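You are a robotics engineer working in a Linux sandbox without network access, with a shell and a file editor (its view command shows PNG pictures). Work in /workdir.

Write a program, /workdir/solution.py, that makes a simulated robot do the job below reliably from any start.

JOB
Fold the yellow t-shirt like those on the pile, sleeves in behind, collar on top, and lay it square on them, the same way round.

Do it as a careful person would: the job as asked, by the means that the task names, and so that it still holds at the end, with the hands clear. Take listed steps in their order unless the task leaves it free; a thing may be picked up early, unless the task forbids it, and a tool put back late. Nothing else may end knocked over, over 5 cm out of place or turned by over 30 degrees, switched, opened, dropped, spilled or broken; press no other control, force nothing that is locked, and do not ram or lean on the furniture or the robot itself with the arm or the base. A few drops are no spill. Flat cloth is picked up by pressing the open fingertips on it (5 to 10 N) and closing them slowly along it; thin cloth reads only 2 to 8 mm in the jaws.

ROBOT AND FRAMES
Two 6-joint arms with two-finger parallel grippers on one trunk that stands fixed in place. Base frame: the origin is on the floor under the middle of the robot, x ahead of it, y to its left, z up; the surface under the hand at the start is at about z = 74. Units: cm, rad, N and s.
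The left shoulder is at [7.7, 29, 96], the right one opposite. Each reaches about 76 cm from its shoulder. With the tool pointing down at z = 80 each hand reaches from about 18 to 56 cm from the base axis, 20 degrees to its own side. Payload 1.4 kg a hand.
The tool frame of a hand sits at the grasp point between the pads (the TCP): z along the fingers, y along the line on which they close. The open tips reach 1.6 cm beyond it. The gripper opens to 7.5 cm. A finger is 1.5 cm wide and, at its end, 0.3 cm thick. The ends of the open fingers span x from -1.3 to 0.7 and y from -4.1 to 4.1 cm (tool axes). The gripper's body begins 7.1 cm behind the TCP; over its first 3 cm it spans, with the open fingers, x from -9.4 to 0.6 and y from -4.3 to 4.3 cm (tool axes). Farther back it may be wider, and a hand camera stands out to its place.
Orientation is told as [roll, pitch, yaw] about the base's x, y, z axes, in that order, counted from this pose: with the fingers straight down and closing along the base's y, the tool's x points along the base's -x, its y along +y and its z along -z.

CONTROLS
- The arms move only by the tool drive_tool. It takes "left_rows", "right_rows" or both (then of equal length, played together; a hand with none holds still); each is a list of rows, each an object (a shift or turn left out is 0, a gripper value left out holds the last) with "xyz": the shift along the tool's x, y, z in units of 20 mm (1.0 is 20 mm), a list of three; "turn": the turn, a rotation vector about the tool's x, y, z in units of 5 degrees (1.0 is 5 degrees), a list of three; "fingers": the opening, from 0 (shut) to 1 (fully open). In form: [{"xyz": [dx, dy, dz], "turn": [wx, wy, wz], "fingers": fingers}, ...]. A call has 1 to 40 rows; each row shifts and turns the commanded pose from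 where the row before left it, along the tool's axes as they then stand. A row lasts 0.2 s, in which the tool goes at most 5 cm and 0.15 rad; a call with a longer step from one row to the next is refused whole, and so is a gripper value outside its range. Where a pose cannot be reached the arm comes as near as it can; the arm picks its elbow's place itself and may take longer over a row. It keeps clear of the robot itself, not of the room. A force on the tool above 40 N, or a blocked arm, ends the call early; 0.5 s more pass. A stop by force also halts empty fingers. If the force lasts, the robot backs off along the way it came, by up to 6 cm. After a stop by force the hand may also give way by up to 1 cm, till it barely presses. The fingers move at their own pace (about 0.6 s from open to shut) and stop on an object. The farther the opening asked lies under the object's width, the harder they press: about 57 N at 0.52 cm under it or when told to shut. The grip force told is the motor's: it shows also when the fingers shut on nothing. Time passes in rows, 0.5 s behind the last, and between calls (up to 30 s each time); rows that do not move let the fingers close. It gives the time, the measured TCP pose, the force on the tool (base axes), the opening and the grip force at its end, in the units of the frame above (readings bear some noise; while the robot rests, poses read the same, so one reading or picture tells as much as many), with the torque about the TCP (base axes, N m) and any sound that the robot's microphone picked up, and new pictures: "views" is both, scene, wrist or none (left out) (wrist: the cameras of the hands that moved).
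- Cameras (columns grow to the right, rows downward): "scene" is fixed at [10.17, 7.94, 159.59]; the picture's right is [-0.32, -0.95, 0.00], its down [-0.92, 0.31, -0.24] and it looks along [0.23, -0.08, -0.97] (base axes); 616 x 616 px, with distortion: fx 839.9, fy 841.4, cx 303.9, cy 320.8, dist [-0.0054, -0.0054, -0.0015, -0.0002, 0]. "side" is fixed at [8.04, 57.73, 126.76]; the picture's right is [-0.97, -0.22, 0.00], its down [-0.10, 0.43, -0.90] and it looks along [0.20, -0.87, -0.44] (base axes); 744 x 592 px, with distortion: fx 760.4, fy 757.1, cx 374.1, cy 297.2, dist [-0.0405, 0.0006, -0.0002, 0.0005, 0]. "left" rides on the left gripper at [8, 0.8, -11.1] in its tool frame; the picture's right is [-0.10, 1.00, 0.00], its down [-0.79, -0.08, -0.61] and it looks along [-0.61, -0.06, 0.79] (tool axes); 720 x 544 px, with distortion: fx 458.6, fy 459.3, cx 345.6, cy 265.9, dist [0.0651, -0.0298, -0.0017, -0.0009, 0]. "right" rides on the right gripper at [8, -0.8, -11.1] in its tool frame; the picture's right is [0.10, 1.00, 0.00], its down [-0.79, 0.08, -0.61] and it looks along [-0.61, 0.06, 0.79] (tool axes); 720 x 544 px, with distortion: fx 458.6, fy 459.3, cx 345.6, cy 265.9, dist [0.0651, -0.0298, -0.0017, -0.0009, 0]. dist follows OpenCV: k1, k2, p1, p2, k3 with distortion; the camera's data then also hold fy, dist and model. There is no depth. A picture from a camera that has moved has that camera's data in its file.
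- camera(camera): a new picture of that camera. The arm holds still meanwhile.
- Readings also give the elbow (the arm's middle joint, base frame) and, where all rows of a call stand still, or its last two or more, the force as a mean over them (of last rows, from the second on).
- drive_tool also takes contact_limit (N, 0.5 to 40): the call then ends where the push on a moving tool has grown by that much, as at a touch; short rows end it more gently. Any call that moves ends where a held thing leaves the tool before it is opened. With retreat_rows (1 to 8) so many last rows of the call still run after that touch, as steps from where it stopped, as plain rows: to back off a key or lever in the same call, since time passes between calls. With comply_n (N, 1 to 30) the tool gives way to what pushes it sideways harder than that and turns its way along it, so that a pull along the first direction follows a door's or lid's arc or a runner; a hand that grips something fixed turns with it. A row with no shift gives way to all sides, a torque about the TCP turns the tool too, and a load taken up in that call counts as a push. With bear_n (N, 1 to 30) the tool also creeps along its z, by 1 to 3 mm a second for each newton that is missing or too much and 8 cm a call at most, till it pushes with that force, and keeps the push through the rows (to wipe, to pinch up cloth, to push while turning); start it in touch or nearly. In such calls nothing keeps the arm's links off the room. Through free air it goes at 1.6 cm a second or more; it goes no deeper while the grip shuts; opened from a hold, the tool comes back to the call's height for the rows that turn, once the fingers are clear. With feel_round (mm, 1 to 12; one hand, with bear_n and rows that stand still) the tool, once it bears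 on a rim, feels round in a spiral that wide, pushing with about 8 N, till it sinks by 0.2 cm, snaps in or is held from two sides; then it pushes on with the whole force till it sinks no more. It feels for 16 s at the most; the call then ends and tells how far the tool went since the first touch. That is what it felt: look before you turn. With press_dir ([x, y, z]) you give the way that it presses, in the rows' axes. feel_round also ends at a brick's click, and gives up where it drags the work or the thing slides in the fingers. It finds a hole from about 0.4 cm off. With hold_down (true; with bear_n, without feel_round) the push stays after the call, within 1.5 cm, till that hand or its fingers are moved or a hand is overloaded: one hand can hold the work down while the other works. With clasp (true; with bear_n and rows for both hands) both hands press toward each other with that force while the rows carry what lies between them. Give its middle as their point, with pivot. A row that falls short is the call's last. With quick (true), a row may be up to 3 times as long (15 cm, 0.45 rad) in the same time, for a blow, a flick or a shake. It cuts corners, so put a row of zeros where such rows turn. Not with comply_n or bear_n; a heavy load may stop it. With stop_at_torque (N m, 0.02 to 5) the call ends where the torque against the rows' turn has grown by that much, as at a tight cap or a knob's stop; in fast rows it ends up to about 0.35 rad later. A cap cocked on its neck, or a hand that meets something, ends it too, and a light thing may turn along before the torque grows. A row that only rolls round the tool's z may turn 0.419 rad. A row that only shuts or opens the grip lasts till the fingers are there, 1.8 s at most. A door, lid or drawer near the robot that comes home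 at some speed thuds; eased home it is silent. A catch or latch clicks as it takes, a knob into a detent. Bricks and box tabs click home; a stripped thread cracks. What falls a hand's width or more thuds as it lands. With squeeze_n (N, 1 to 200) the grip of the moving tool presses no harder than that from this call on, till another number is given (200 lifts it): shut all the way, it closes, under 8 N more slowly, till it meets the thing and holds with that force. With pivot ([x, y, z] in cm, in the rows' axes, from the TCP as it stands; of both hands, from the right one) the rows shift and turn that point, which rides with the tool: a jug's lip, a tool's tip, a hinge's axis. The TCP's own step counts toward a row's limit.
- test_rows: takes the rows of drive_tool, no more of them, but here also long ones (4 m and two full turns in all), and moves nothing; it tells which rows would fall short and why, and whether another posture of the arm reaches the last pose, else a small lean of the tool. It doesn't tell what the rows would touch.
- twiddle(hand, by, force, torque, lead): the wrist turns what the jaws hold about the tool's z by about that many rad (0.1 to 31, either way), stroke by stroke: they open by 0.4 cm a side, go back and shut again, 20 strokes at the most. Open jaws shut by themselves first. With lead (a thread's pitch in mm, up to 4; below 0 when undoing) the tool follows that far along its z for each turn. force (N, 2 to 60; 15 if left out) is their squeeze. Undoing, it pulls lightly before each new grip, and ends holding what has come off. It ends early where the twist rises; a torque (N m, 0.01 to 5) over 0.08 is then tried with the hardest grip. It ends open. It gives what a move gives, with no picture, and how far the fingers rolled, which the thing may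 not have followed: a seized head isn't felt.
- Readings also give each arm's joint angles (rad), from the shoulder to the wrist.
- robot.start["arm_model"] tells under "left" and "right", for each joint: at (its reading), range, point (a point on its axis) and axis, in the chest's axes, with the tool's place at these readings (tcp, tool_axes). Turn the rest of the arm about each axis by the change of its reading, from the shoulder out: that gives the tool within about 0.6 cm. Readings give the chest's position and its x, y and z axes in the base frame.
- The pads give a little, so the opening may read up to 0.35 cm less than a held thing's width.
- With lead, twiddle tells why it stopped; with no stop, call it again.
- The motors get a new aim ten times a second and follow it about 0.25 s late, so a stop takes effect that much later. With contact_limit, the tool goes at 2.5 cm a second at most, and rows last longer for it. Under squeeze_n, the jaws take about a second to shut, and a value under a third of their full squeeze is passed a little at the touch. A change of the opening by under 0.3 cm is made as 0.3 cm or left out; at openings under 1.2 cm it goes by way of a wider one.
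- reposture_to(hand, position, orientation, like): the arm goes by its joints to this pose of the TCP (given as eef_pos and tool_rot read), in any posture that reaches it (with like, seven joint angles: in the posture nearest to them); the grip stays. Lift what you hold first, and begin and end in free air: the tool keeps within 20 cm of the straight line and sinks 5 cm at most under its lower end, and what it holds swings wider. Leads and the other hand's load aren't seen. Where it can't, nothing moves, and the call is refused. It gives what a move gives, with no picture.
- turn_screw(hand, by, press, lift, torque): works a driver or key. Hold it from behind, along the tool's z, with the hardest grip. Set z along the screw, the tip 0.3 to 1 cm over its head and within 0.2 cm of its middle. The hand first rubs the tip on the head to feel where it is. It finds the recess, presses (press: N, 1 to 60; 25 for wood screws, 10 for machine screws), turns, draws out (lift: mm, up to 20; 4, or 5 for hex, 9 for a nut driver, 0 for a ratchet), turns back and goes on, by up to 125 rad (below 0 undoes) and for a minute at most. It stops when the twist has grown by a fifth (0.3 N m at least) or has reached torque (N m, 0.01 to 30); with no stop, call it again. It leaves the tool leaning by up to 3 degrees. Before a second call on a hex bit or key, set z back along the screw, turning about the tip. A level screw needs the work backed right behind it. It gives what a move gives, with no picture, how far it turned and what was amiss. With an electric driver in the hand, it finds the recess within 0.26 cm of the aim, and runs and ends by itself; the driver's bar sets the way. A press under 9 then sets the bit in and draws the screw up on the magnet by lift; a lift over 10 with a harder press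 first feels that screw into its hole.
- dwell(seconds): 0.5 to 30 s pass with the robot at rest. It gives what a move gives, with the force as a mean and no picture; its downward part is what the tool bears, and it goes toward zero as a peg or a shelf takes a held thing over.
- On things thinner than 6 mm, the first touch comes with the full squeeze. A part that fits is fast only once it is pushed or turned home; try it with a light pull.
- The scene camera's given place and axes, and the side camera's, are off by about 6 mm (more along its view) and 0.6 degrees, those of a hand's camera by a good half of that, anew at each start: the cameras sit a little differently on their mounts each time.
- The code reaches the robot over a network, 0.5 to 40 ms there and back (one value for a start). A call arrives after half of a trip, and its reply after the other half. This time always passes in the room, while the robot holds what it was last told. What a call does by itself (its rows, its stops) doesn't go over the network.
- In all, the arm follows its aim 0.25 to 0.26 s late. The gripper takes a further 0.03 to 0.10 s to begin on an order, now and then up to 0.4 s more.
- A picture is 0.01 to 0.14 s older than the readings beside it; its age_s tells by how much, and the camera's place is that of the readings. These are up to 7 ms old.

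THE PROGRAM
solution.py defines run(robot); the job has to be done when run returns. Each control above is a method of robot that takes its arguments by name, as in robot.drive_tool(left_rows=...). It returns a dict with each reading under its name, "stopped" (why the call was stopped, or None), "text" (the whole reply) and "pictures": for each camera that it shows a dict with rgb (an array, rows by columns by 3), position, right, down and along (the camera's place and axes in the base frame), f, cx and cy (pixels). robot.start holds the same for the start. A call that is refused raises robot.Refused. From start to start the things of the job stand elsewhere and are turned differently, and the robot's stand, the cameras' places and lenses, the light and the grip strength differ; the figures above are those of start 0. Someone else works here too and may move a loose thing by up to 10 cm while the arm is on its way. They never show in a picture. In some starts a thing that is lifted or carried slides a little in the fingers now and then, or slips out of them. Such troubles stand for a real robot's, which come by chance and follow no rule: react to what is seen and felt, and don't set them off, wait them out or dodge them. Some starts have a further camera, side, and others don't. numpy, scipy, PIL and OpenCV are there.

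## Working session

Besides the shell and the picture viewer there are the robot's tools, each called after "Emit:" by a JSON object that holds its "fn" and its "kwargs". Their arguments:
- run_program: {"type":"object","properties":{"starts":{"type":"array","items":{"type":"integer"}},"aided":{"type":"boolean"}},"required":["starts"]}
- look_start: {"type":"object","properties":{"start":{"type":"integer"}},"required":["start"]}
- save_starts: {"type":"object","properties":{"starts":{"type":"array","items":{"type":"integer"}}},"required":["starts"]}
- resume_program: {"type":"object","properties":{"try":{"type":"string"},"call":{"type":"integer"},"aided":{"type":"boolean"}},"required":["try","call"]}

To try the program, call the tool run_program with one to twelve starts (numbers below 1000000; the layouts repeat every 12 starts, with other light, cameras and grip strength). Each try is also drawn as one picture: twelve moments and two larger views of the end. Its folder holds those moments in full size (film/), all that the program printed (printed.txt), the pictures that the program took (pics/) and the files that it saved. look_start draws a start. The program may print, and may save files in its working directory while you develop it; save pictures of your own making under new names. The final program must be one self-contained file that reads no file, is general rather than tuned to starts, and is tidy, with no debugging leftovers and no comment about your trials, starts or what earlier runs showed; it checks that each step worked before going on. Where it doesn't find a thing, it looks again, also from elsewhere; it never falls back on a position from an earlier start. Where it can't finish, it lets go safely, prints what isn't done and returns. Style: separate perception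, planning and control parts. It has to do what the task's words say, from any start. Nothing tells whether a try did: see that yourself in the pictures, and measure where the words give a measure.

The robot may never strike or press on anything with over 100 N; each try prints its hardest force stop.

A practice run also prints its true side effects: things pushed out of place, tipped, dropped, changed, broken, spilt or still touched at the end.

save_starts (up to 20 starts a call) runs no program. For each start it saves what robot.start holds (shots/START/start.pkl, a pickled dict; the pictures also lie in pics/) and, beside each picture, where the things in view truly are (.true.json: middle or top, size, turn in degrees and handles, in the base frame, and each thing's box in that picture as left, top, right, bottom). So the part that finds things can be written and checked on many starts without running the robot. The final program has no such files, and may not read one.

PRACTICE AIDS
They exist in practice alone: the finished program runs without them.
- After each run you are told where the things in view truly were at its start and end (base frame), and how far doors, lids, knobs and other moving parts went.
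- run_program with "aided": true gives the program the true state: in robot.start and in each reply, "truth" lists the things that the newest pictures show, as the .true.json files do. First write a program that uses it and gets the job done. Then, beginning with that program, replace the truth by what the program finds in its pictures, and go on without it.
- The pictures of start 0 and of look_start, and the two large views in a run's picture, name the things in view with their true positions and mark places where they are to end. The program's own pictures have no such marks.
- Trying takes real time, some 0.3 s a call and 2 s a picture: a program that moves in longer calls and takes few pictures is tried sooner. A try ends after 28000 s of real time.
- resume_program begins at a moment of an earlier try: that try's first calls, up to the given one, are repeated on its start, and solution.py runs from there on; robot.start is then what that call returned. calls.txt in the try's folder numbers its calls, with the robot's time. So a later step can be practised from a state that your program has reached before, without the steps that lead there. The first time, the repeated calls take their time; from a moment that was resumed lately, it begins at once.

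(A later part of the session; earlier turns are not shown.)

```bash
cd /workdir; cat src/c1_scene.py src/c2_shirt.py src/c3_pile.py src/f_control.py
```

```text
# ======================================================================================
# Perception: the table and what lies on it
# ======================================================================================

class Room:
    """Where the table is bare, and how high the arms have to keep over each place."""

    GRID = Grid((-10, -90), (110, 90), 1.0)
    THINGS, WALL = 9.0, 70.0

    def __init__(self):
        self.seen = np.zeros((2,) + self.GRID.shape, bool)      # as bare table, as shirt
        self.pile = None
        self.margin = self.heights = None

    def add(self, view):
        classes = view.from_above(self.GRID, 0.0)[0]
        steep = unit(view.position - above(self.GRID.points(), 0.0))[..., 2] > 0.4
        self.seen |= [ndimage.binary_opening(classes == kind) & steep for kind in (TABLE, YELLOW)]

    def update(self):
        points = self.GRID.points()
        free = largest_part(self.seen.any(0))
        table = self.GRID.hull(points[free & self.seen[0]])
        free = ndimage.binary_closing(free, iterations=2) & table
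        home = length(np.abs(points) - [6, 30]) < 32
        things = self.GRID.grow(table, -2.0) & ~free
        heights = np.where(self.GRID.hull(points[table | home]), self.THINGS * things, self.WALL)
        if self.pile is not None:
            heights[self.GRID.fill(self.pile.corners(2.5))] = self.pile.height + 1.0
            free &= ~self.GRID.fill(self.pile.corners(1.0))
        self.heights = TABLE_Z + ndimage.maximum_filter(heights, 5)
        self.margin = self.GRID.depth(free)

    def height(self, points):
        return self.GRID.read(self.heights, points)

    def clearance(self, points):
        """How far inside the bare table points lie."""
        return self.GRID.read(self.margin, points)


class TopView:
    """A shirt as seen from straight above, pieced together from views."""

    def __init__(self, grid, height, colour=YELLOW):
        self.grid, self.height, self.colour = grid, height, colour
        self.classes = np.zeros(grid.shape, np.uint8)
        self.pattern = np.zeros(grid.shape, np.float32)
        self.colours = np.zeros(grid.shape + (3,), np.uint8)  # DEV

    def add(self, view):
        """Fills in what is not yet known."""
        classes, shade = view.from_above(self.grid, self.height)
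        hidden = self.grid.grow(self.grid.grow(classes <= UNKNOWN, -0.45), 0.9)
        cloth = (classes == self.colour).astype(np.float32)
        cells = 0.8 / self.grid.step
        level = cv2.GaussianBlur(shade * cloth, (0, 0), cells) / (cv2.GaussianBlur(cloth, (0, 0), cells) + 1e-4)
        new = ~self.known & ~hidden
        self.classes[new] = classes[new]
        self.pattern[new] = (np.tanh(8 * (shade - level)) * cloth)[new]
        self.colours[new] = cv2.remap(view.rgb, view.project(above(self.grid.points(), self.height)).astype(np.float32), None, cv2.INTER_LINEAR)[new]  # DEV
        return self

    @property
    def known(self):
        return self.classes != NOTHING

    def shirt_mask(self):
        """The shirt with its print."""
        cloth, blue = largest_part(ndimage.binary_opening(self.classes == self.colour, iterations=2)), self.classes == BLUE
        if cloth.any():
            printed = ndimage.binary_propagation(self.grid.grow(cloth, 0.3) & blue, mask=blue)
            cloth |= printed & self.grid.hull(self.grid.outline(cloth))
        return ndimage.binary_fill_holes(self.grid.grow(self.grid.grow(cloth, 0.3), -0.3) | cloth)

    def blind_spots(self):
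        """Places where the shirt runs on out of sight, the widest gap first."""
        cloth = self.shirt_mask()
        labels, count = ndimage.label(self.grid.grow(cloth, 0.8) & ~cloth & ~self.known)
        parts = sorted((np.argwhere(labels == label + 1) for label in range(count)), key=len, reverse=True)
        return [self.grid.place(part[length(part - part.mean(0)).argmin()])
                for part in parts if len(part) * self.grid.step ** 2 > 1.0]

    def finish(self):
        """Measures the shirt, once all views are in."""
        self.cloth = self.shirt_mask()
        if self.grid.area(self.cloth) < 60:
            raise Trouble("the shirt is not in sight")
        self.area, self.depth = self.grid.area(self.cloth), self.grid.depth(self.cloth)
        self.outline = self.grid.outline(self.cloth)
        self.edge = resample(self.outline, 130)
        self.points = self.grid.place(np.argwhere(self.cloth))
        self.centre = self.points.mean(0)
        printed = np.argwhere((self.depth > 0.4) & (self.classes == BLUE))
        self.print_at = self.grid.place(printed.mean(0)) if len(printed) * self.grid.step ** 2 > 3 else None
        return self

    def marks(self):
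        """Layers by which views are matched: the cloth's edge and the pattern on it."""
        cloth, known = (self.classes == self.colour).astype(np.float32), self.known.astype(np.float32)
        cells = 0.8 / self.grid.step
        edge = cloth - cv2.GaussianBlur(cloth, (0, 0), cells) / (cv2.GaussianBlur(known, (0, 0), cells) + 1e-4)
        return np.dstack([edge * known, 0.3 * self.pattern])

    def offset(self, view, centre, radius, reach):
        """The shift that lays the view on this one about centre, and how well they then agree (0 to 1)."""
        step = self.grid.step
        rim, half = int(reach / step), int(radius / step)
        first = np.round(self.grid.cells(centre)).astype(int) - half
        other = TopView(Grid(self.grid.place(first), self.grid.place(first + 2 * half), step), self.height, self.colour).add(view)
        pad = half + rim
        window = tuple(slice(low + pad - rim, low + pad + 2 * half + rim) for low in first)
        layers = np.pad(np.dstack([self.marks(), self.known]), ((pad, pad), (pad, pad), (0, 0)))[window]
        marks, known, other_marks = layers[..., :2], layers[..., 2], other.marks()

        def slide(wide, narrow):
            return cv2.matchTemplate(np.ascontiguousarray(wide, np.float32), narrow.astype(np.float32), cv2.TM_CCORR)

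        energy = slide((marks ** 2).sum(-1), other.known) + slide(known, (other_marks ** 2).sum(-1))
        agreement = 2 * slide(marks, other_marks) / (energy + 0.3 / step ** 2)
        shifts = (np.moveaxis(np.indices(agreement.shape), 0, -1) - rim) * step
        best = np.unravel_index((agreement - 0.1 * (length(shifts) / reach) ** 2).argmax(), agreement.shape)
        return shifts[best], float(agreement[best])


# ======================================================================================
# Perception: how the shirt lies
# ======================================================================================

def resample(polygon, count):
    closed = np.vstack([polygon, polygon[:1]])
    along = np.r_[0, np.cumsum(length(np.diff(closed, axis=0)))]
    steps = np.linspace(0, along[-1], count, endpoint=False)
    return np.stack([np.interp(steps, along, coordinate) for coordinate in closed.T], -1)


class Shirt:
    """The flat t-shirt, from its middle: so far toward the collar, so far to the side."""

    HEM, ARMPIT, CUFF, SHOULDER, COLLAR = np.array([(-19, 14.1), (2, 14.1), (7.5, 22.4), (14.4, 12.9), (18.7, 5.1)])
    HALF = np.array([HEM, ARMPIT, (0.6, 17.5), CUFF, SHOULDER, (17.6, 6.0), COLLAR, (17.7, 2.0)])
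    OUTLINE = np.vstack([HALF, HALF[::-1] * [1, -1]])
    CHEST = np.array([8.0, 0.0])       # where the print is
    GRID = Grid.around((0, 0), 65, 0.25)
    DEPTH = GRID.depth(GRID.fill(OUTLINE))
    EDGE = resample(OUTLINE, 110)


@dataclass
class Layout(Frame):
    """The shirt's pose on the table, and its folds in their order.

    A fold is a line in the shirt's frame: the heading of its normal, and its distance from the shirt's middle."""
    folds: np.ndarray
    misfit: float = 0.0

    @staticmethod
    def beyond(fold, points):
        return points @ direction(fold[0]) - fold[1]

    def place(self, points):
        """Where points of the shirt lie on the table."""
        for fold in self.folds:
            points = points - 2 * np.maximum(self.beyond(fold, points), 0)[..., None] * direction(fold[0])
        return self.to_table(points)

    def depth(self, points):
        """How far inside the folded shirt's outline points on the table lie."""
        def inside(local, folds):
            if not len(folds):
                return Shirt.GRID.sample(Shirt.DEPTH, local)
            beyond = self.beyond(folds[-1], local)
            mirrored = local - 2 * beyond[..., None] * direction(folds[-1][0])
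            return np.minimum(np.maximum(inside(local, folds[:-1]), inside(mirrored, folds[:-1])), -beyond)
        return inside(self.to_local(points), self.folds)

    def exposed(self, point):
        """Whether that point of the shirt is clear of the parts that a fold brings over or under it."""
        depths = [Shirt.GRID.sample(Shirt.DEPTH, point - 2 * self.beyond(fold, point) * direction(fold[0]))
                  for fold in self.folds if abs(self.beyond(fold, point)) > 4]
        return all(depth < -1 for depth in depths)

    def flat_at(self, point):
        return self.exposed(point) and all(self.beyond(fold, point) < -4 for fold in self.folds)

    def fitted(self, top):
        """The nearest layout that matches the outline in a top view."""
        def layout(values):
            return Layout(values[:2], values[2], values[3:].reshape(-1, 2))

        def misses(values):
            trial = layout(values)
            return np.r_[trial.depth(top.edge), np.minimum(top.grid.sample(top.depth, trial.place(Shirt.EDGE)), 0)]

        first = np.r_[self.origin, self.turn, np.ravel(self.folds)]
        scale = np.r_[1, 1, 0.05, np.tile([0.05, 1], len(self.folds))]
        result = optimize.least_squares(misses, first, x_scale=scale, loss="soft_l1", f_scale=0.7, max_nfev=25)
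        found = layout(result.x)
        found.misfit = math.sqrt(2 * result.cost / len(top.edge))
        return found


class Recogniser:
    """Explains the shirt's outline as that of a shirt that lies flat or is folded over once."""

    PATCH = Grid((-33, -33), (33, 33), 1.0)
    TURNS = np.radians(np.arange(0, 360, 10))

    def __init__(self):
        self.folds = [np.zeros((0, 2))] + [np.array([[angle, offset]]) for offset in (1.5, 5, 8.5, 12, 15.5)
                                           for angle in np.radians(np.arange(0, 360, 15))]
        points, self.centres, shapes = self.PATCH.points().reshape(-1, 2), [], []
        for folds in self.folds:
            layout = Layout(np.zeros(2), 0.0, folds)
            self.centres.append(points[layout.depth(points) > 0].mean(0))
            shapes.append(layout.depth(points + self.centres[-1]) > 0)
        self.shapes = np.array(shapes, np.float32)

    def layout(self, top):
        points = self.PATCH.points().reshape(-1, 2)
        frames = [np.array([direction(turn), left_of(direction(turn))]) for turn in self.TURNS]
        seen = np.array([top.grid.read(top.cloth, top.centre + points @ frame) for frame in frames], np.float32)
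        common = seen @ self.shapes.T
        overlap = common / (seen.sum(1)[:, None] + self.shapes.sum(1) - common)
        picks = [np.unravel_index(index, overlap.shape) for index in (-overlap).argsort(None)[:14]]
        picks.append((overlap[:, 0].argmax(), 0))
        layouts = [Layout(top.centre - self.centres[j] @ frames[i], self.TURNS[i], self.folds[j]).fitted(top)
                   for i, j in picks]
        return min(layouts, key=lambda layout: layout.misfit + 0.1 * len(layout.folds) + self.stray_print(layout, top))

    @staticmethod
    def stray_print(layout, top):
        """A penalty where the print shows far from the chest."""
        if top.print_at is None:
            return 0.0
        return 0.1 * max(0.0, length(layout.place(Shirt.CHEST) - top.print_at) - 5)


# ======================================================================================
# Perception: folded shirts
# ======================================================================================

@dataclass
class Packet(Frame):
    """The rectangle round a folded shirt, headed from its middle to its collar; height is that of its outline."""
    size: np.ndarray
    height: float
    filled: float = 1.0      # the share of the rectangle that the cloth covers
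    stray: float = 0.0       # how far cloth sticks out of it

    @classmethod
    def around(cls, top, turn):
        """The tightest rectangle round the cloth, headed about that way."""
        def box(angle):
            frame = Frame(top.centre, angle)
            edge = frame.to_local(top.edge)
            low, high = np.percentile(edge, [3, 97], axis=0)
            return cls(frame.to_table((low + high) / 2), angle, high - low, top.height,
                       top.area / np.prod(high - low), np.maximum(edge - high, low - edge).max())
        return max(map(box, turn + np.radians(np.arange(-45, 45))), key=lambda packet: packet.filled)

    def corners(self, margin=0.0):
        return self.to_table((self.size / 2 + margin) * np.array([(1, 1), (1, -1), (-1, -1), (-1, 1)]))


def find_patch(views, colour, height, allowed):
    """Roughly where most views show that colour, among the allowed cells of the room; None where they do not."""
    grid, votes = Room.GRID, 0
    for view in views:
        steep = unit(view.position - above(grid.points(), height))[..., 2] > 0.4
        votes = votes + (ndimage.binary_opening(view.from_above(grid, height)[0] == colour) & steep & allowed)
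    patch = largest_part(votes > 0.25 * votes.max())
    return grid.place(np.argwhere(patch).mean(0)) if grid.area(patch) > 30 else None


def top_of_stack(views, colour, near):
    """The top view of a folded shirt at an unknown height: that at which views from several sides agree."""
    coarse = Grid.around(near, 22, 0.3)

    def discord(height):
        classes = np.array([view.from_above(coarse, height)[0] for view in views])
        cloth, bare = (classes == colour).any(0), ((classes != colour) & (classes > UNKNOWN)).any(0)
        return (cloth & bare).sum() / (cloth.sum() + 1)

    heights = np.arange(1.0, 14.0, 0.5)
    top = TopView(Grid.around(near, 24, 0.15), heights[np.argmin([discord(height) for height in heights])], colour)
    for view in views:
        top.add(view)
    return top.finish()


def collar_evidence(top, packet):
    """How much darker than the rest the seams make the place where that packet would have its collar."""
    local = packet.to_local(top.points)
    inner = top.grid.read(top.depth, top.points) > 1.0
    neck = length(local - [packet.size[0] / 2 - 1, 0]) < 5.5
    seams = np.minimum(top.grid.read(top.pattern, top.points), 0) ** 2
    return seams[inner & neck].mean() / (seams[inner & ~neck].mean() + 1e-6)


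def pile_in(top):
    """The pile's top shirt, headed to its collar."""
    square = Packet.around(top, 0.0)
    return max((Packet.around(top, square.turn + quarter * np.pi / 2) for quarter in range(4)),
               key=lambda packet: collar_evidence(top, packet))


# ======================================================================================
# Control: the arms
# ======================================================================================

class Arms:
    """Drives the two arms by fingertip poses and keeps track of what they were last told."""

    MAX_ROWS = 40

    def __init__(self, robot, planner, calibration):
        self.robot, self.planner, self.calibration = robot, planner, calibration
        self.reading = dict(robot.start)
        self.sent = {hand: self.read_pose(hand) for hand in HANDS}      # in the robot's own figures
        self.told = {}                                                  # the same, corrected
        self.recalibrate()

    def recalibrate(self, hands=HANDS):
        self.told.update({hand: self.calibration.true_pose(hand, *self.sent[hand]) for hand in hands})

    def read_pose(self, hand):
        """Fingertip position and tool axes as read."""
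        axes = Rotation.from_euler("xyz", self.reading[hand + "_tool_rot"]).as_matrix() @ FINGERS_DOWN
        return np.array(self.reading[hand + "_eef_pos"]) + TIP * axes[:, 2], axes

    def pose(self, hand):
        return self.calibration.true_pose(hand, *self.read_pose(hand))

    def tip(self, hand):
        return self.pose(hand)[0]

    def opening(self, hand):
        return self.reading[hand + "_gripper_width"]

    def force(self, hand):
        return np.array(self.reading[hand + "_wrist_force"])

    def rows(self, hand, track):
        """Rows that follow a track, and the pose that they end in as the robot counts."""
        tip, axes = self.sent[hand]
        rows = []
        for *pose, fingers in track:
            next_tip, next_axes = self.calibration.read_pose(hand, *pose)
            shift = axes.T @ ((next_tip - TIP * next_axes[:, 2]) - (tip - TIP * axes[:, 2]))
            rows.append({"xyz": (shift / 2).round(4).tolist(),
                         "turn": (rotation_vector(axes.T @ next_axes) / math.radians(5)).round(4).tolist()})
            if fingers is not None:
                rows[-1]["fingers"] = float(fingers)
            tip, axes = next_tip, next_axes
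        return rows, (tip, axes)

    def play(self, tracks, **options):
        """Plays tracks (hand: a tip, axes and fingers for each row). Returns whether a touch ended them."""
        count = len(next(iter(tracks.values())))
        for first in range(0, count, self.MAX_ROWS):
            rows = {hand: self.rows(hand, track[first:first + self.MAX_ROWS]) for hand, track in tracks.items()}
            reply = self.robot.drive_tool(**{hand + "_rows": rows[hand][0] for hand in rows}, **options)
            self.reading.update(reply)
            stopped = reply["stopped"] or next((text for key, text in reply.items() if "out of reach" in key), "")
            touched = "contact_limit" in options and "as much as was asked" in stopped
            for hand, (_, end) in rows.items():
                if touched:
                    (tip, axes), way = self.sent[hand], unit(end[0] - self.sent[hand][0])
                    self.sent[hand] = tip + way * (way @ (self.read_pose(hand)[0] - tip)), axes
                else:
                    self.sent[hand] = self.read_pose(hand) if stopped else self.without_drift(hand, *end)
                    if "bear_n" in options:
                        self.sent[hand][0][2] = self.read_pose(hand)[0][2]
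            self.recalibrate(rows)
            trace(self, reply, rows)  # DEV
            if touched:
                return True
            if stopped:
                raise Trouble("a move ended early: " + str(stopped))
        return False

    def without_drift(self, hand, sent_tip, sent_axes):
        """In free air the tool rests near its command; what lies beyond that is an error in our books."""
        if length(self.force(hand)) > 6.0:
            return sent_tip, sent_axes
        tip, axes = self.read_pose(hand)
        shift, turn = tip - sent_tip, rotation_vector(axes @ sent_axes.T)
        return (sent_tip + unit(shift) * max(0.0, length(shift) - 0.7),
                rotation(unit(turn) * max(0.0, length(turn) - 0.035)) @ sent_axes)

    def in_reach(self, tracks):
        count = len(next(iter(tracks.values())))
        picks = np.unique(np.linspace(count - 1, 0, self.MAX_ROWS).round().astype(int))
        rows = {hand + "_rows": self.rows(hand, [track[i] for i in picks])[0] for hand, track in tracks.items()}
        verdict = self.robot.test_rows(**rows)["text"]
        if "fall short" in verdict: log("  TEST", verdict[:200])  # DEV
        return "fall short" not in verdict

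    def move(self, goals, speed=4.0, **options):
        """Moves through goals (hand: Goal or list of them) at so many cm a row; widens the margins where need be."""
        goals = {hand: list(way) if isinstance(way, (list, tuple)) else [way] for hand, way in goals.items()}
        for caution in (0.0, 1.2, 2.5):
            self.planner.caution = caution
            tracks, violation = self.planner.plan(self.told, goals, speed)
            self.planner.caution = 0.0
            if violation > 0.15: log("  violation", round(violation, 2))  # DEV
            if violation < 1.6 + caution and self.in_reach(tracks):
                return self.play(tracks, **options)
        raise Trouble("no safe way for the arms")

    def shift(self, shifts, speed=2.0, fingers=None, **options):
        """Moves hands straight by shifts (hand: vector) without turning them."""
        count = max(1, math.ceil(max(length(np.asarray(shift, float)) for shift in shifts.values()) / speed))
        return self.play({hand: [(self.told[hand][0] + np.asarray(shift) * i / count, self.told[hand][1],
                                  fingers and fingers[hand])
                                 for i in range(1, count + 1)] for hand, shift in shifts.items()}, **options)

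    def settle(self, hands):
        self.shift({hand: np.zeros(3) for hand in hands})

    def view(self, camera):
        reply = self.robot.camera(camera=camera)
        self.reading["truth"] = reply.get("truth", [])  # DEV
        return self.calibration.apply(View(camera, reply["pictures"][camera],
                                           self.read_pose(camera) if camera in HANDS else None))
```

```bash
cd /workdir; cat src/a_geometry.py src/d_motion.py
```

```text
import math
from dataclasses import dataclass, replace

import cv2
import numpy as np
from scipy import ndimage, optimize
from scipy.spatial import cKDTree
from scipy.spatial.distance import cdist
from scipy.spatial.transform import Rotation

cv2.setNumThreads(1)

# ======================================================================================
# Geometry (base frame, cm and rad)
# ======================================================================================

HANDS = ("left", "right")
OTHER = {"left": "right", "right": "left"}
SIDE = {"left": 1.0, "right": -1.0}
UP = np.array([0.0, 0.0, 1.0])
FINGERS_DOWN = np.diag([-1.0, 1.0, -1.0])
TIP = 1.6          # the fingertips reach this far beyond the TCP
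JAW = 7.5          # widest opening
TABLE_Z = 74.0
TRAVEL = 13.0      # at this height the fingertips pass over all that lies on the table


class Trouble(Exception):
    """A step did not work; the caller looks again and tries anew."""


class Missed(Trouble):
    """A pinch took no hold; the shirt lies as it lay."""


def unit(v):
    v = np.asarray(v, float)
    return v / np.maximum(np.linalg.norm(v, axis=-1, keepdims=True), 1e-9)


def length(v):
    return np.linalg.norm(v, axis=-1)


def wrap(angle):
    return (angle + np.pi) % (2 * np.pi) - np.pi


def heading(v):
    v = np.asarray(v)
    return np.arctan2(v[..., 1], v[..., 0])


def direction(angle):
    return np.stack([np.cos(angle), np.sin(angle)], -1)


def left_of(v):
    v = np.asarray(v)
    return np.stack([-v[..., 1], v[..., 0]], -1)


def above(xy, height):
    """Points at a height over the table."""
    xy = np.asarray(xy, float)[..., :2]
    return np.concatenate([xy, np.broadcast_to(TABLE_Z + np.asarray(height), xy.shape[:-1])[..., None]], -1)


def rotation(vector):
    vector = np.asarray(vector, float)
    return Rotation.from_rotvec(vector.reshape(-1, 3)).as_matrix().reshape(vector.shape + (3,))


def rotation_vector(matrix):
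    return Rotation.from_matrix(matrix).as_rotvec()


def tool_axes(yaw, lean):
    """Fingers down, turned by yaw, then leaned so that they point toward the level vector lean."""
    yaw, lean = np.asarray(yaw, float), np.asarray(lean, float)
    tilt = np.stack([lean[..., 1], -lean[..., 0], np.zeros(lean.shape[:-1])], -1)
    return rotation(tilt) @ rotation(yaw[..., None] * UP) @ FINGERS_DOWN


def yaw_and_lean(axes):
    """The inverse of tool_axes."""
    fingers = axes[:, 2]
    lean = unit(fingers[:2]) * math.acos(np.clip(-fingers[2], -1, 1))
    upright = rotation([-lean[1], lean[0], 0.0]) @ axes
    return math.atan2(-upright[1, 0], -upright[0, 0]), lean


@dataclass
class Frame:
    """An origin and a heading on the table (or stacks of them): points lie so far ahead, so far to the left."""
    origin: np.ndarray
    turn: float

    @property
    def axis(self):
        return direction(self.turn)

    def to_table(self, points):
        points = np.asarray(points, float)
        return self.origin + points[..., :1] * self.axis + points[..., 1:2] * left_of(self.axis)

    def to_local(self, points):
        return (np.asarray(points) - self.origin) @ np.array([self.axis, left_of(self.axis)]).T


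class ArmModel:
    """Closed-form kinematics of one arm, and its shape as a set of balls. All methods take stacks of poses."""

    HINGES = 2, 1, 1, 1, 0, 2        # each joint turns about this axis of its link
    # link (1 upper arm, 2 forearm, 3 wrist, 6 tool), centre in that link's axes, radius
    BALLS = np.array([
        [1, 0.0, 0.0, 17.0, 4.0], [2, 0.0, 0.0, 0.0, 5.1], [2, -4.0, 0.2, 8.1, 4.2], [2, 0.2, 0.8, 15.6, 3.8],
        [3, 3.5, 0.0, -1.0, 3.5], [3, -10.5, 0.0, 8.4, 2.8], [3, -10.5, 0.2, 13.5, 2.0], [3, -11.0, -1.0, 2.5, 2.2],
        [3, -5.0, 0.0, 7.5, 2.0], [3, 0.2, 0.9, 7.5, 1.5],
        [6, -3.5, 0.0, -11.5, 3.5], [6, -1.5, 3.0, -8.6, 2.0], [6, -1.5, -3.0, -8.6, 2.0],
        [6, -8.5, 4.0, -7.8, 2.0], [6, -8.5, -3.5, -7.8, 2.0], [6, 8.2, 0.0, -13.0, 1.7], [6, 3.0, 0.0, -14.0, 1.5],
        [6, -3.0, 3.5, -3.8, 1.8], [6, -3.0, -3.5, -3.8, 1.8], [6, 0.0, 3.0, 0.0, 1.2], [6, 0.0, -3.0, 0.0, 1.2]])
    RADII = BALLS[:, 4]
    BODY = slice(1, 17)      # from the elbow on, without the fingers
    HAND = slice(4, None)

    def __init__(self, start, hand):
        model = start["arm_model"][hand]
        chest = np.array(start["chest position"])
        point, axis, at = np.array(model["point"]) + chest, np.array(model["axis"]), model["at"]
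        forearm = point[4] - point[3]
        wrist = point[5] + axis[5] * ((point[6] - point[5]) @ axis[5])
        crank = at[1] + at[3] - math.atan2(length(forearm[:2]), forearm[2])
        limits = np.delete(np.array(model["range"]), 2, 0).T - [0, 0, crank, -crank, np.pi / 2, 0]
        self.range = np.sort(limits * [-SIDE[hand], 1, 1, 1, -SIDE[hand], -SIDE[hand]], 0)
        self.base = np.r_[point[0, :2], point[1, 2]]
        self.links = np.zeros((6, 3))        # from each joint to the next, and on to the TCP
        self.links[0, 0] = length(point[1, :2] - point[0, :2])
        self.links[1:4, 2] = length(point[3] - point[1]), length(forearm), length(wrist - point[4])
        self.links[5] = np.array(model["tool_axes"]) @ (np.array(model["tcp"]) + chest - wrist)
        self.errors = np.zeros(6)            # true joint angles less those read
        self.offset = np.zeros(3)            # true place less that which these angles give

    def bearing(self, point):
        return heading(np.asarray(point)[..., :2] - self.base[:2])

    def distance(self, point):
        return length(np.asarray(point)[..., :2] - self.base[:2])

    def solve(self, tip, axes):
        """Joint angles for fingertips at tip, and the reach to spare in cm."""
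        upper, fore, neck = self.links[1:4, 2]
        fingers = axes[..., 2]
        wrist = tip - TIP * fingers - axes @ self.links[5]
        bearing = self.bearing(wrist)
        out = np.stack([np.cos(bearing), np.sin(bearing), 0 * bearing], -1)
        pitch = np.arctan2((fingers * out).sum(-1), fingers[..., 2]) % (2 * np.pi)
        radius = self.distance(wrist) - self.links[0, 0] - neck * np.sin(pitch)
        rise = wrist[..., 2] - self.base[2] - neck * np.cos(pitch)
        span = np.hypot(radius, rise)
        bend = np.arccos(np.clip((span ** 2 - upper ** 2 - fore ** 2) / (2 * upper * fore), -1, 1))
        shoulder = np.arctan2(radius, rise) - np.arctan2(fore * np.sin(bend), upper + fore * np.cos(bend))
        hinge = np.cos(pitch)[..., None] * out - np.sin(pitch)[..., None] * UP
        roll = np.arctan2((axes[..., 0] * np.cross(fingers, hinge)).sum(-1), (axes[..., 0] * hinge).sum(-1))
        swing = np.arcsin(np.clip((fingers * np.cross(out, UP)).sum(-1), -1, 1))
        return np.stack([bearing, shoulder, bend, pitch - shoulder - bend, swing, roll], -1), upper + fore - span

    def frames(self, joints):
        """Origin and axes of each link, and last of the tool."""
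        origin, axes, frames = self.base, np.broadcast_to(np.eye(3), joints.shape[:-1] + (3, 3)), []
        for hinge, link, angle in zip(self.HINGES, self.links, np.moveaxis(joints, -1, 0)):
            i, j, sin, cos = (hinge + 1) % 3, (hinge + 2) % 3, np.sin(angle)[..., None], np.cos(angle)[..., None]
            axes = axes.copy()
            axes[..., i], axes[..., j] = cos * axes[..., i] + sin * axes[..., j], cos * axes[..., j] - sin * axes[..., i]
            frames.append((origin, axes))
            origin = origin + axes @ link
        return frames + [(origin, axes)]

    def balls(self, joints):
        return np.concatenate([origin[..., None, :] + self.BALLS[self.BALLS[:, 0] == i, 1:4] @ np.swapaxes(axes, -1, -2)
                               for i, (origin, axes) in enumerate(self.frames(joints))], -2)

    def joint_room(self, joints):
        return np.minimum(joints - self.range[0], self.range[1] - joints).min(-1)

    def twists(self, tip, axes):
        """For each joint, the tool's turn and the tip's shift as that joint turns by one rad (one pose)."""
        frames = self.frames(self.solve(tip, axes)[0])
        return np.array([np.r_[link[:, hinge], np.cross(link[:, hinge], tip - origin)]
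                         for hinge, (origin, link) in zip(self.HINGES, frames)])


class Grid:
    """Square cells on the table; the first index runs along x, the second along y."""

    def __init__(self, low, high, step):
        self.low, self.step = np.asarray(low, float)[:2], step
        self.shape = tuple(np.round((np.asarray(high)[:2] - self.low) / step).astype(int))

    @classmethod
    def around(cls, centre, radius, step):
        return cls(np.asarray(centre)[:2] - radius, np.asarray(centre)[:2] + radius, step)

    def points(self):
        return self.place(np.moveaxis(np.indices(self.shape), 0, -1))

    def place(self, cells):
        return self.low + self.step * np.asarray(cells)

    def cells(self, points):
        return (np.asarray(points)[..., :2] - self.low) / self.step

    def read(self, layer, points):
        cells = np.clip(np.round(self.cells(points)).astype(int), 0, np.array(self.shape) - 1)
        return layer[cells[..., 0], cells[..., 1]]

    def sample(self, layer, points):
        """Like read, but between the cells too."""
        cells = self.cells(points)
        values = ndimage.map_coordinates(layer, cells.reshape(-1, 2).T, order=1, mode="nearest", output=float)
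        return values.reshape(cells.shape[:-1])

    def fill(self, polygon):
        corners = np.round(self.cells(polygon)[:, ::-1] * 16).astype(np.int32)
        return cv2.fillPoly(np.zeros(self.shape, np.uint8), [corners], 1, shift=4) > 0

    def hull(self, points):
        return self.fill(cv2.convexHull(points.astype(np.float32))[:, 0])

    def outline(self, mask):
        """The outer edge of the mask's largest part, counter-clockwise."""
        contours = cv2.findContours(mask.astype(np.uint8), cv2.RETR_EXTERNAL, cv2.CHAIN_APPROX_NONE)[0]
        return self.place(max(contours, key=cv2.contourArea)[:, 0, ::-1])

    def depth(self, mask):
        """Distance from the mask's edge: positive inside, negative outside."""
        inside, outside = (cv2.distanceTransform(part.astype(np.uint8), cv2.DIST_L2, 5) for part in (mask, ~mask))
        return (np.clip(inside - 0.5, 0, 1e4) - np.clip(outside - 0.5, 0, 1e4)) * self.step

    def grow(self, mask, by):
        return self.depth(mask) > -by

    def area(self, mask):
        return mask.sum() * self.step ** 2


def largest_part(mask):
    labels, count = ndimage.label(mask)
    return labels == 1 + np.bincount(labels.ravel())[1:].argmax() if count else mask


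# ======================================================================================
# Planning: arm motions
# ======================================================================================

@dataclass
class Goal:
    """Where the fingertips are to go. The tool's axes are given, or left to the planner."""
    tip: np.ndarray
    axes: np.ndarray = None
    yaw: float = None        # yaw and lean are wished for, where axes is not given
    lean: np.ndarray = None
    fingers: float = None


@dataclass
class Pinch:
    """A hold on the cloth's edge: one finger stands on the cloth at place, the other sweeps the edge toward it."""
    place: np.ndarray
    outward: np.ndarray
    opening: float = 3.8
    height: float = 0.3
    strictness: float = 10.0     # the cost of closing askew to outward
    twist: float = 0.0           # how far the wrist will have to turn while it holds

    @property
    def middle(self):
        return self.place + self.outward * self.opening / 2


class MotionPlanner:
    """Chooses the tool's orientation along given fingertip paths, clear of joint stops, robot and room."""

    PLINTH = np.array([16.6, 44.0, 88.0])     # front, side and top of the beam that bears the arms
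    NODE_SPACING = 6.0
    ROW_TURN = 0.135
    POSTURES = np.radians(np.array([(yaw, out, across) for yaw in range(-105, 106, 15)
                                    for out in range(-36, 101, 8) for across in (-28, -14, 0, 14, 28)], float))

    PINCHES = np.radians(np.array([(side + skew, lean) for side in (-90, 90) for skew in range(-60, 61, 10)
                                   for lean in range(-48, 49, 6)], float))
    CAMERA = np.array([8.0, 0.0, -12.7])      # from the fingertips, in tool axes
    SIGHT = np.array([-0.37, 0.0, 0.93])      # through the middle of the picture's free half

    def __init__(self, arms, room):
        self.arms, self.room = arms, room
        steps = (self.POSTURES[:, None] - self.POSTURES[None]).astype(np.float32)
        self.change = (steps ** 2).sum(-1)
        self.caution = 0.0       # cm added to the margins, where the robot refuses a path

    def strain(self, hand, joints, spare, reserve):
        """How far (about cm) an arm comes too near its joints' stops and its full reach."""
        gaps = 20 * (self.arms[hand].joint_room(joints) - 0.07), spare - reserve
        return sum(np.maximum(self.caution - gap, 0) for gap in gaps)

    def violation(self, hand, tip, axes, reserve=0.8):
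        """How far (about cm) poses go beyond what is safe; 0 where they are fine.

        The robot judges its own limits by the joints as read; the room meets the arm where it truly is."""
        arm, radius = self.arms[hand], ArmModel.RADII[ArmModel.HAND]
        joints, spare = arm.solve(tip - arm.offset, axes)
        balls = arm.balls(joints - arm.errors)[..., ArmModel.HAND, :]
        body = arm.balls(joints)[..., ArmModel.BODY, :] + arm.offset
        beyond = np.abs(balls) - self.PLINTH
        beyond[..., 0] = balls[..., 0] - self.PLINTH[0]
        plinth = length(np.maximum(beyond, 0)) + np.minimum(beyond.max(-1), 0) - radius
        column = np.hypot(arm.distance(balls), np.maximum(balls[..., 2] - 108, 0)) - radius
        pole = length(balls[..., :2]) - radius
        ground = body[..., 2] - ArmModel.RADII[ArmModel.BODY] - self.room.height(body)
        gaps = plinth.min(-1) - 2.0, column.min(-1) - 10.0, pole.min(-1) - 8.0
        return (self.strain(hand, joints - arm.errors, spare, reserve) + np.maximum(2.0 - ground.min(-1), 0)
                + sum(np.maximum(self.caution - gap, 0) for gap in gaps))

    def crowding(self, balls, other_balls):
        """Like violation, for the gap between the arms, for every pair of poses; a wide gap is liked best."""
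        radii, gap = ArmModel.RADII + 1.3 * (ArmModel.BALLS[:, 0] < 6), np.inf
        for mine, others in zip(balls, other_balls):
            gaps = cdist(mine.reshape(-1, 3), others.reshape(-1, 3)).reshape(mine.shape[:-1] + (-1, len(radii)))
            gap = np.minimum(gap, (gaps - radii - radii[:, None, None]).min((-1, -3)) - self.caution)
        return np.maximum(3.5 - gap, 0) + 0.004 * np.clip(9.5 - gap, 0, 6) ** 2

    def balls(self, hand, tip, axes):
        """The arm's balls: first where they truly are, then where the robot takes them to be."""
        arm = self.arms[hand]
        joints = arm.solve(tip - arm.offset, axes)[0]
        return np.array([arm.balls(joints) + arm.offset, arm.balls(joints - arm.errors)])

    def posture_of(self, hand, tip, axes):
        bearing = self.arms[hand].bearing(tip)
        yaw, lean = yaw_and_lean(axes)
        return np.array([wrap(yaw - bearing), lean @ direction(bearing), lean @ left_of(direction(bearing))])

    def axes_of(self, hand, tip, postures):
        bearing = self.arms[hand].bearing(tip)
        out = direction(bearing)
        return tool_axes(bearing + postures[..., 0], postures[..., 1:2] * out + postures[..., 2:3] * left_of(out))

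    def viewpoint(self, hand, target, distance, posture, other_pose):
        """A safe pose, near that posture, from which the hand's camera sees target beside the fingers."""
        axes = self.axes_of(hand, target, self.POSTURES)
        stretch = np.array([0.8, 1.0, 1.25, 1.55])[:, None]
        tips = target - axes @ self.CAMERA - distance * stretch[..., None] * (axes @ self.SIGHT)
        axes = np.broadcast_to(axes, tips.shape + (3,))
        cost = ((self.POSTURES - posture) ** 2 @ [0.4, 1, 1] + 2 * (stretch - 1) ** 2
                + 5 * np.maximum(TABLE_Z + TRAVEL - tips[..., 2], 0)
                + 5 * self.violation(hand, tips, axes)
                + 5 * self.crowding(self.balls(hand, tips, axes), self.balls(OTHER[hand], *other_pose))[..., 0])
        best = np.unravel_index(cost.argmin(), cost.shape)
        return Goal(tips[best], axes[best], fingers=1.0)

    def pinch_postures(self, hand, pinch):
        """Axes with both fingertips level, and how awkward each is."""
        turn, lean = self.PINCHES.T
        yaw = turn + heading(pinch.outward)
        roll = wrap(yaw - self.arms[hand].bearing(pinch.middle))
        cost = (0.04 * roll ** 2 + 0.04 * (roll + pinch.twist) ** 2 + 4 * np.maximum(np.abs(roll + pinch.twist) - 1.8, 0) ** 2
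                + lean ** 2 + pinch.strictness * np.cos(turn) ** 2)
        return tool_axes(yaw, lean[:, None] * direction(yaw)), cost

    def pinch_options(self, hand, pinch):
        """The best axes for a pinch, their cost and their balls."""
        tip = above(pinch.middle, pinch.height)
        axes, cost = self.pinch_postures(hand, pinch)
        cost += 5 * self.violation(hand, tip, axes, reserve=2.0)
        order = cost.argsort()[:80]
        return axes[order], cost[order], self.balls(hand, tip, axes[order])

    def pinch_axes(self, pinches):
        """Tool axes for pinches (hand: Pinch) that are made together, and the cost of that choice."""
        options = {hand: self.pinch_options(hand, pinch) for hand, pinch in pinches.items()}
        if len(options) == 1:
            (hand, (axes, cost, _)), = options.items()
            return {hand: axes[0]}, cost[0]
        (left, left_cost, left_balls), (right, right_cost, right_balls) = (options[hand] for hand in HANDS)
        cost = left_cost[:, None] + right_cost + 5 * self.crowding(left_balls, right_balls)
        i, j = np.unravel_index(cost.argmin(), cost.shape)
        return {"left": left[i], "right": right[j]}, cost[i, j]

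    def orient(self, hand, nodes, other_balls):
        """Axes for each node, by dynamic programming over a grid of postures."""
        options, back, total = [], [], np.zeros(1)
        for i, node in enumerate(nodes):
            if node.axes is None:
                postures = self.POSTURES
                axes = self.axes_of(hand, node.tip, postures)
                cost = postures ** 2 @ [0.05, 0.25, 0.5]
                if node.yaw is not None:
                    cost += 0.8 * wrap(postures[:, 0] + self.arms[hand].bearing(node.tip) - node.yaw) ** 2
                if node.lean is not None:
                    cost += 2.0 * ((axes[:, :2, 2] - unit(node.lean) * math.sin(length(node.lean))) ** 2).sum(-1)
                alone = self.violation(hand, node.tip, axes)
                cost += 5 * alone
                if other_balls is not None:
                    near = alone < alone.min() + 1.0
                    cost[near] += 5 * self.crowding(self.balls(hand, node.tip, axes[near]), other_balls[:, i])[:, 0]
                    cost[~near] += 50
            else:
                postures, axes, cost = self.posture_of(hand, node.tip, node.axes)[None], node.axes[None], 0.0
            if options:
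                before = options[-1][0]
                change = self.change if len(before) == len(postures) > 1 else \
                    ((postures[:, None] - before[None]) ** 2).sum(-1)
                through = 4 * change + total.astype(np.float32)
                back.append(through.argmin(1))
                total = through.min(1) + cost
            options.append((postures, axes))
        picks = [int(total.argmin())]
        for step in reversed(back):
            picks.append(step[picks[-1]])
        return np.array([axes[pick] for (_, axes), pick in zip(options, reversed(picks))])

    def worst(self, paths):
        """The worst violation along both arms' paths (hand: tips, axes), which run in step."""
        crowding = np.diagonal(self.crowding(*(self.balls(hand, *paths[hand]) for hand in HANDS)))
        violation = crowding + sum(self.violation(hand, *paths[hand]) for hand in HANDS)
        easing = violation <= np.minimum.accumulate(violation) + 0.05      # the way out of a tight spot
        return violation[~easing].max(initial=violation[-1])

    def plan(self, poses, goals, speed):
        """Tracks from poses (hand: tip, axes) through goals (hand: list of Goal), both hands in step.

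        A track holds a tip, axes and fingers for each row. Returns the tracks and the worst violation."""
        nodes, ends = {hand: [Goal(*poses[hand])] for hand in goals}, []
        for leg in zip(*goals.values()):
            count = max(length(goal.tip - nodes[hand][-1].tip) for hand, goal in zip(goals, leg))
            count = max(1, math.ceil(count / (self.NODE_SPACING - self.caution)))
            for hand, goal in zip(goals, leg):
                last = nodes[hand][-1]
                steady = last.axes is not None and goal.axes is not None and np.abs(last.axes - goal.axes).max() < 0.1
                nodes[hand] += [Goal(last.tip + (goal.tip - last.tip) * i / count, goal.axes if steady else None,
                                     goal.yaw, goal.lean) for i in range(1, count)] + [goal]
            ends.append(len(nodes[hand]) - 1)

        def still(count):
            return {hand: [np.repeat(part[None], count, 0) for part in poses[hand]] for hand in HANDS if hand not in goals}

        paths = still(ends[-1] + 1)
        for hand in list(goals) * len(goals):
            if hand not in paths or self.worst(paths) > 0.05:
                other = self.balls(OTHER[hand], *paths[OTHER[hand]]) if OTHER[hand] in paths else None
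                paths[hand] = np.array([node.tip for node in nodes[hand]], float), self.orient(hand, nodes[hand], other)
        tracks = self.timed({hand: paths[hand] for hand in goals}, goals, ends, speed)
        rows = {hand: [np.array(part) for part in zip(poses[hand], *(row[:2] for row in track))]
                for hand, track in tracks.items()}
        return tracks, self.worst({**still(len(tracks[hand]) + 1), **rows})

    def timed(self, paths, goals, ends, speed):
        """Cuts paths into rows of at most speed cm, with a row's end at each goal."""
        turns = {hand: rotation_vector(np.swapaxes(axes[:-1], 1, 2) @ axes[1:]) for hand, (_, axes) in paths.items()}
        spans = np.max([np.maximum(length(np.diff(tips, axis=0)) / speed, length(turns[hand]) / self.ROW_TURN)
                        for hand, (tips, _) in paths.items()], 0)
        clock = np.r_[0, np.cumsum(spans + 1e-6)]
        tracks = {hand: [] for hand in paths}
        for leg, (first, last) in enumerate(zip([0] + ends, ends)):
            moments = np.linspace(clock[first], clock[last], math.ceil(clock[last] - clock[first]) + 1)[1:]
            for place in np.interp(moments, clock, np.arange(len(clock))):
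                node = min(int(place), last - 1)
                part = place - node
                for hand, (tips, axes) in paths.items():
                    tracks[hand].append((tips[node] * (1 - part) + tips[node + 1] * part,
                                         axes[node] @ rotation(turns[hand][node] * part), goals[hand][leg].fingers))
        return tracks
```

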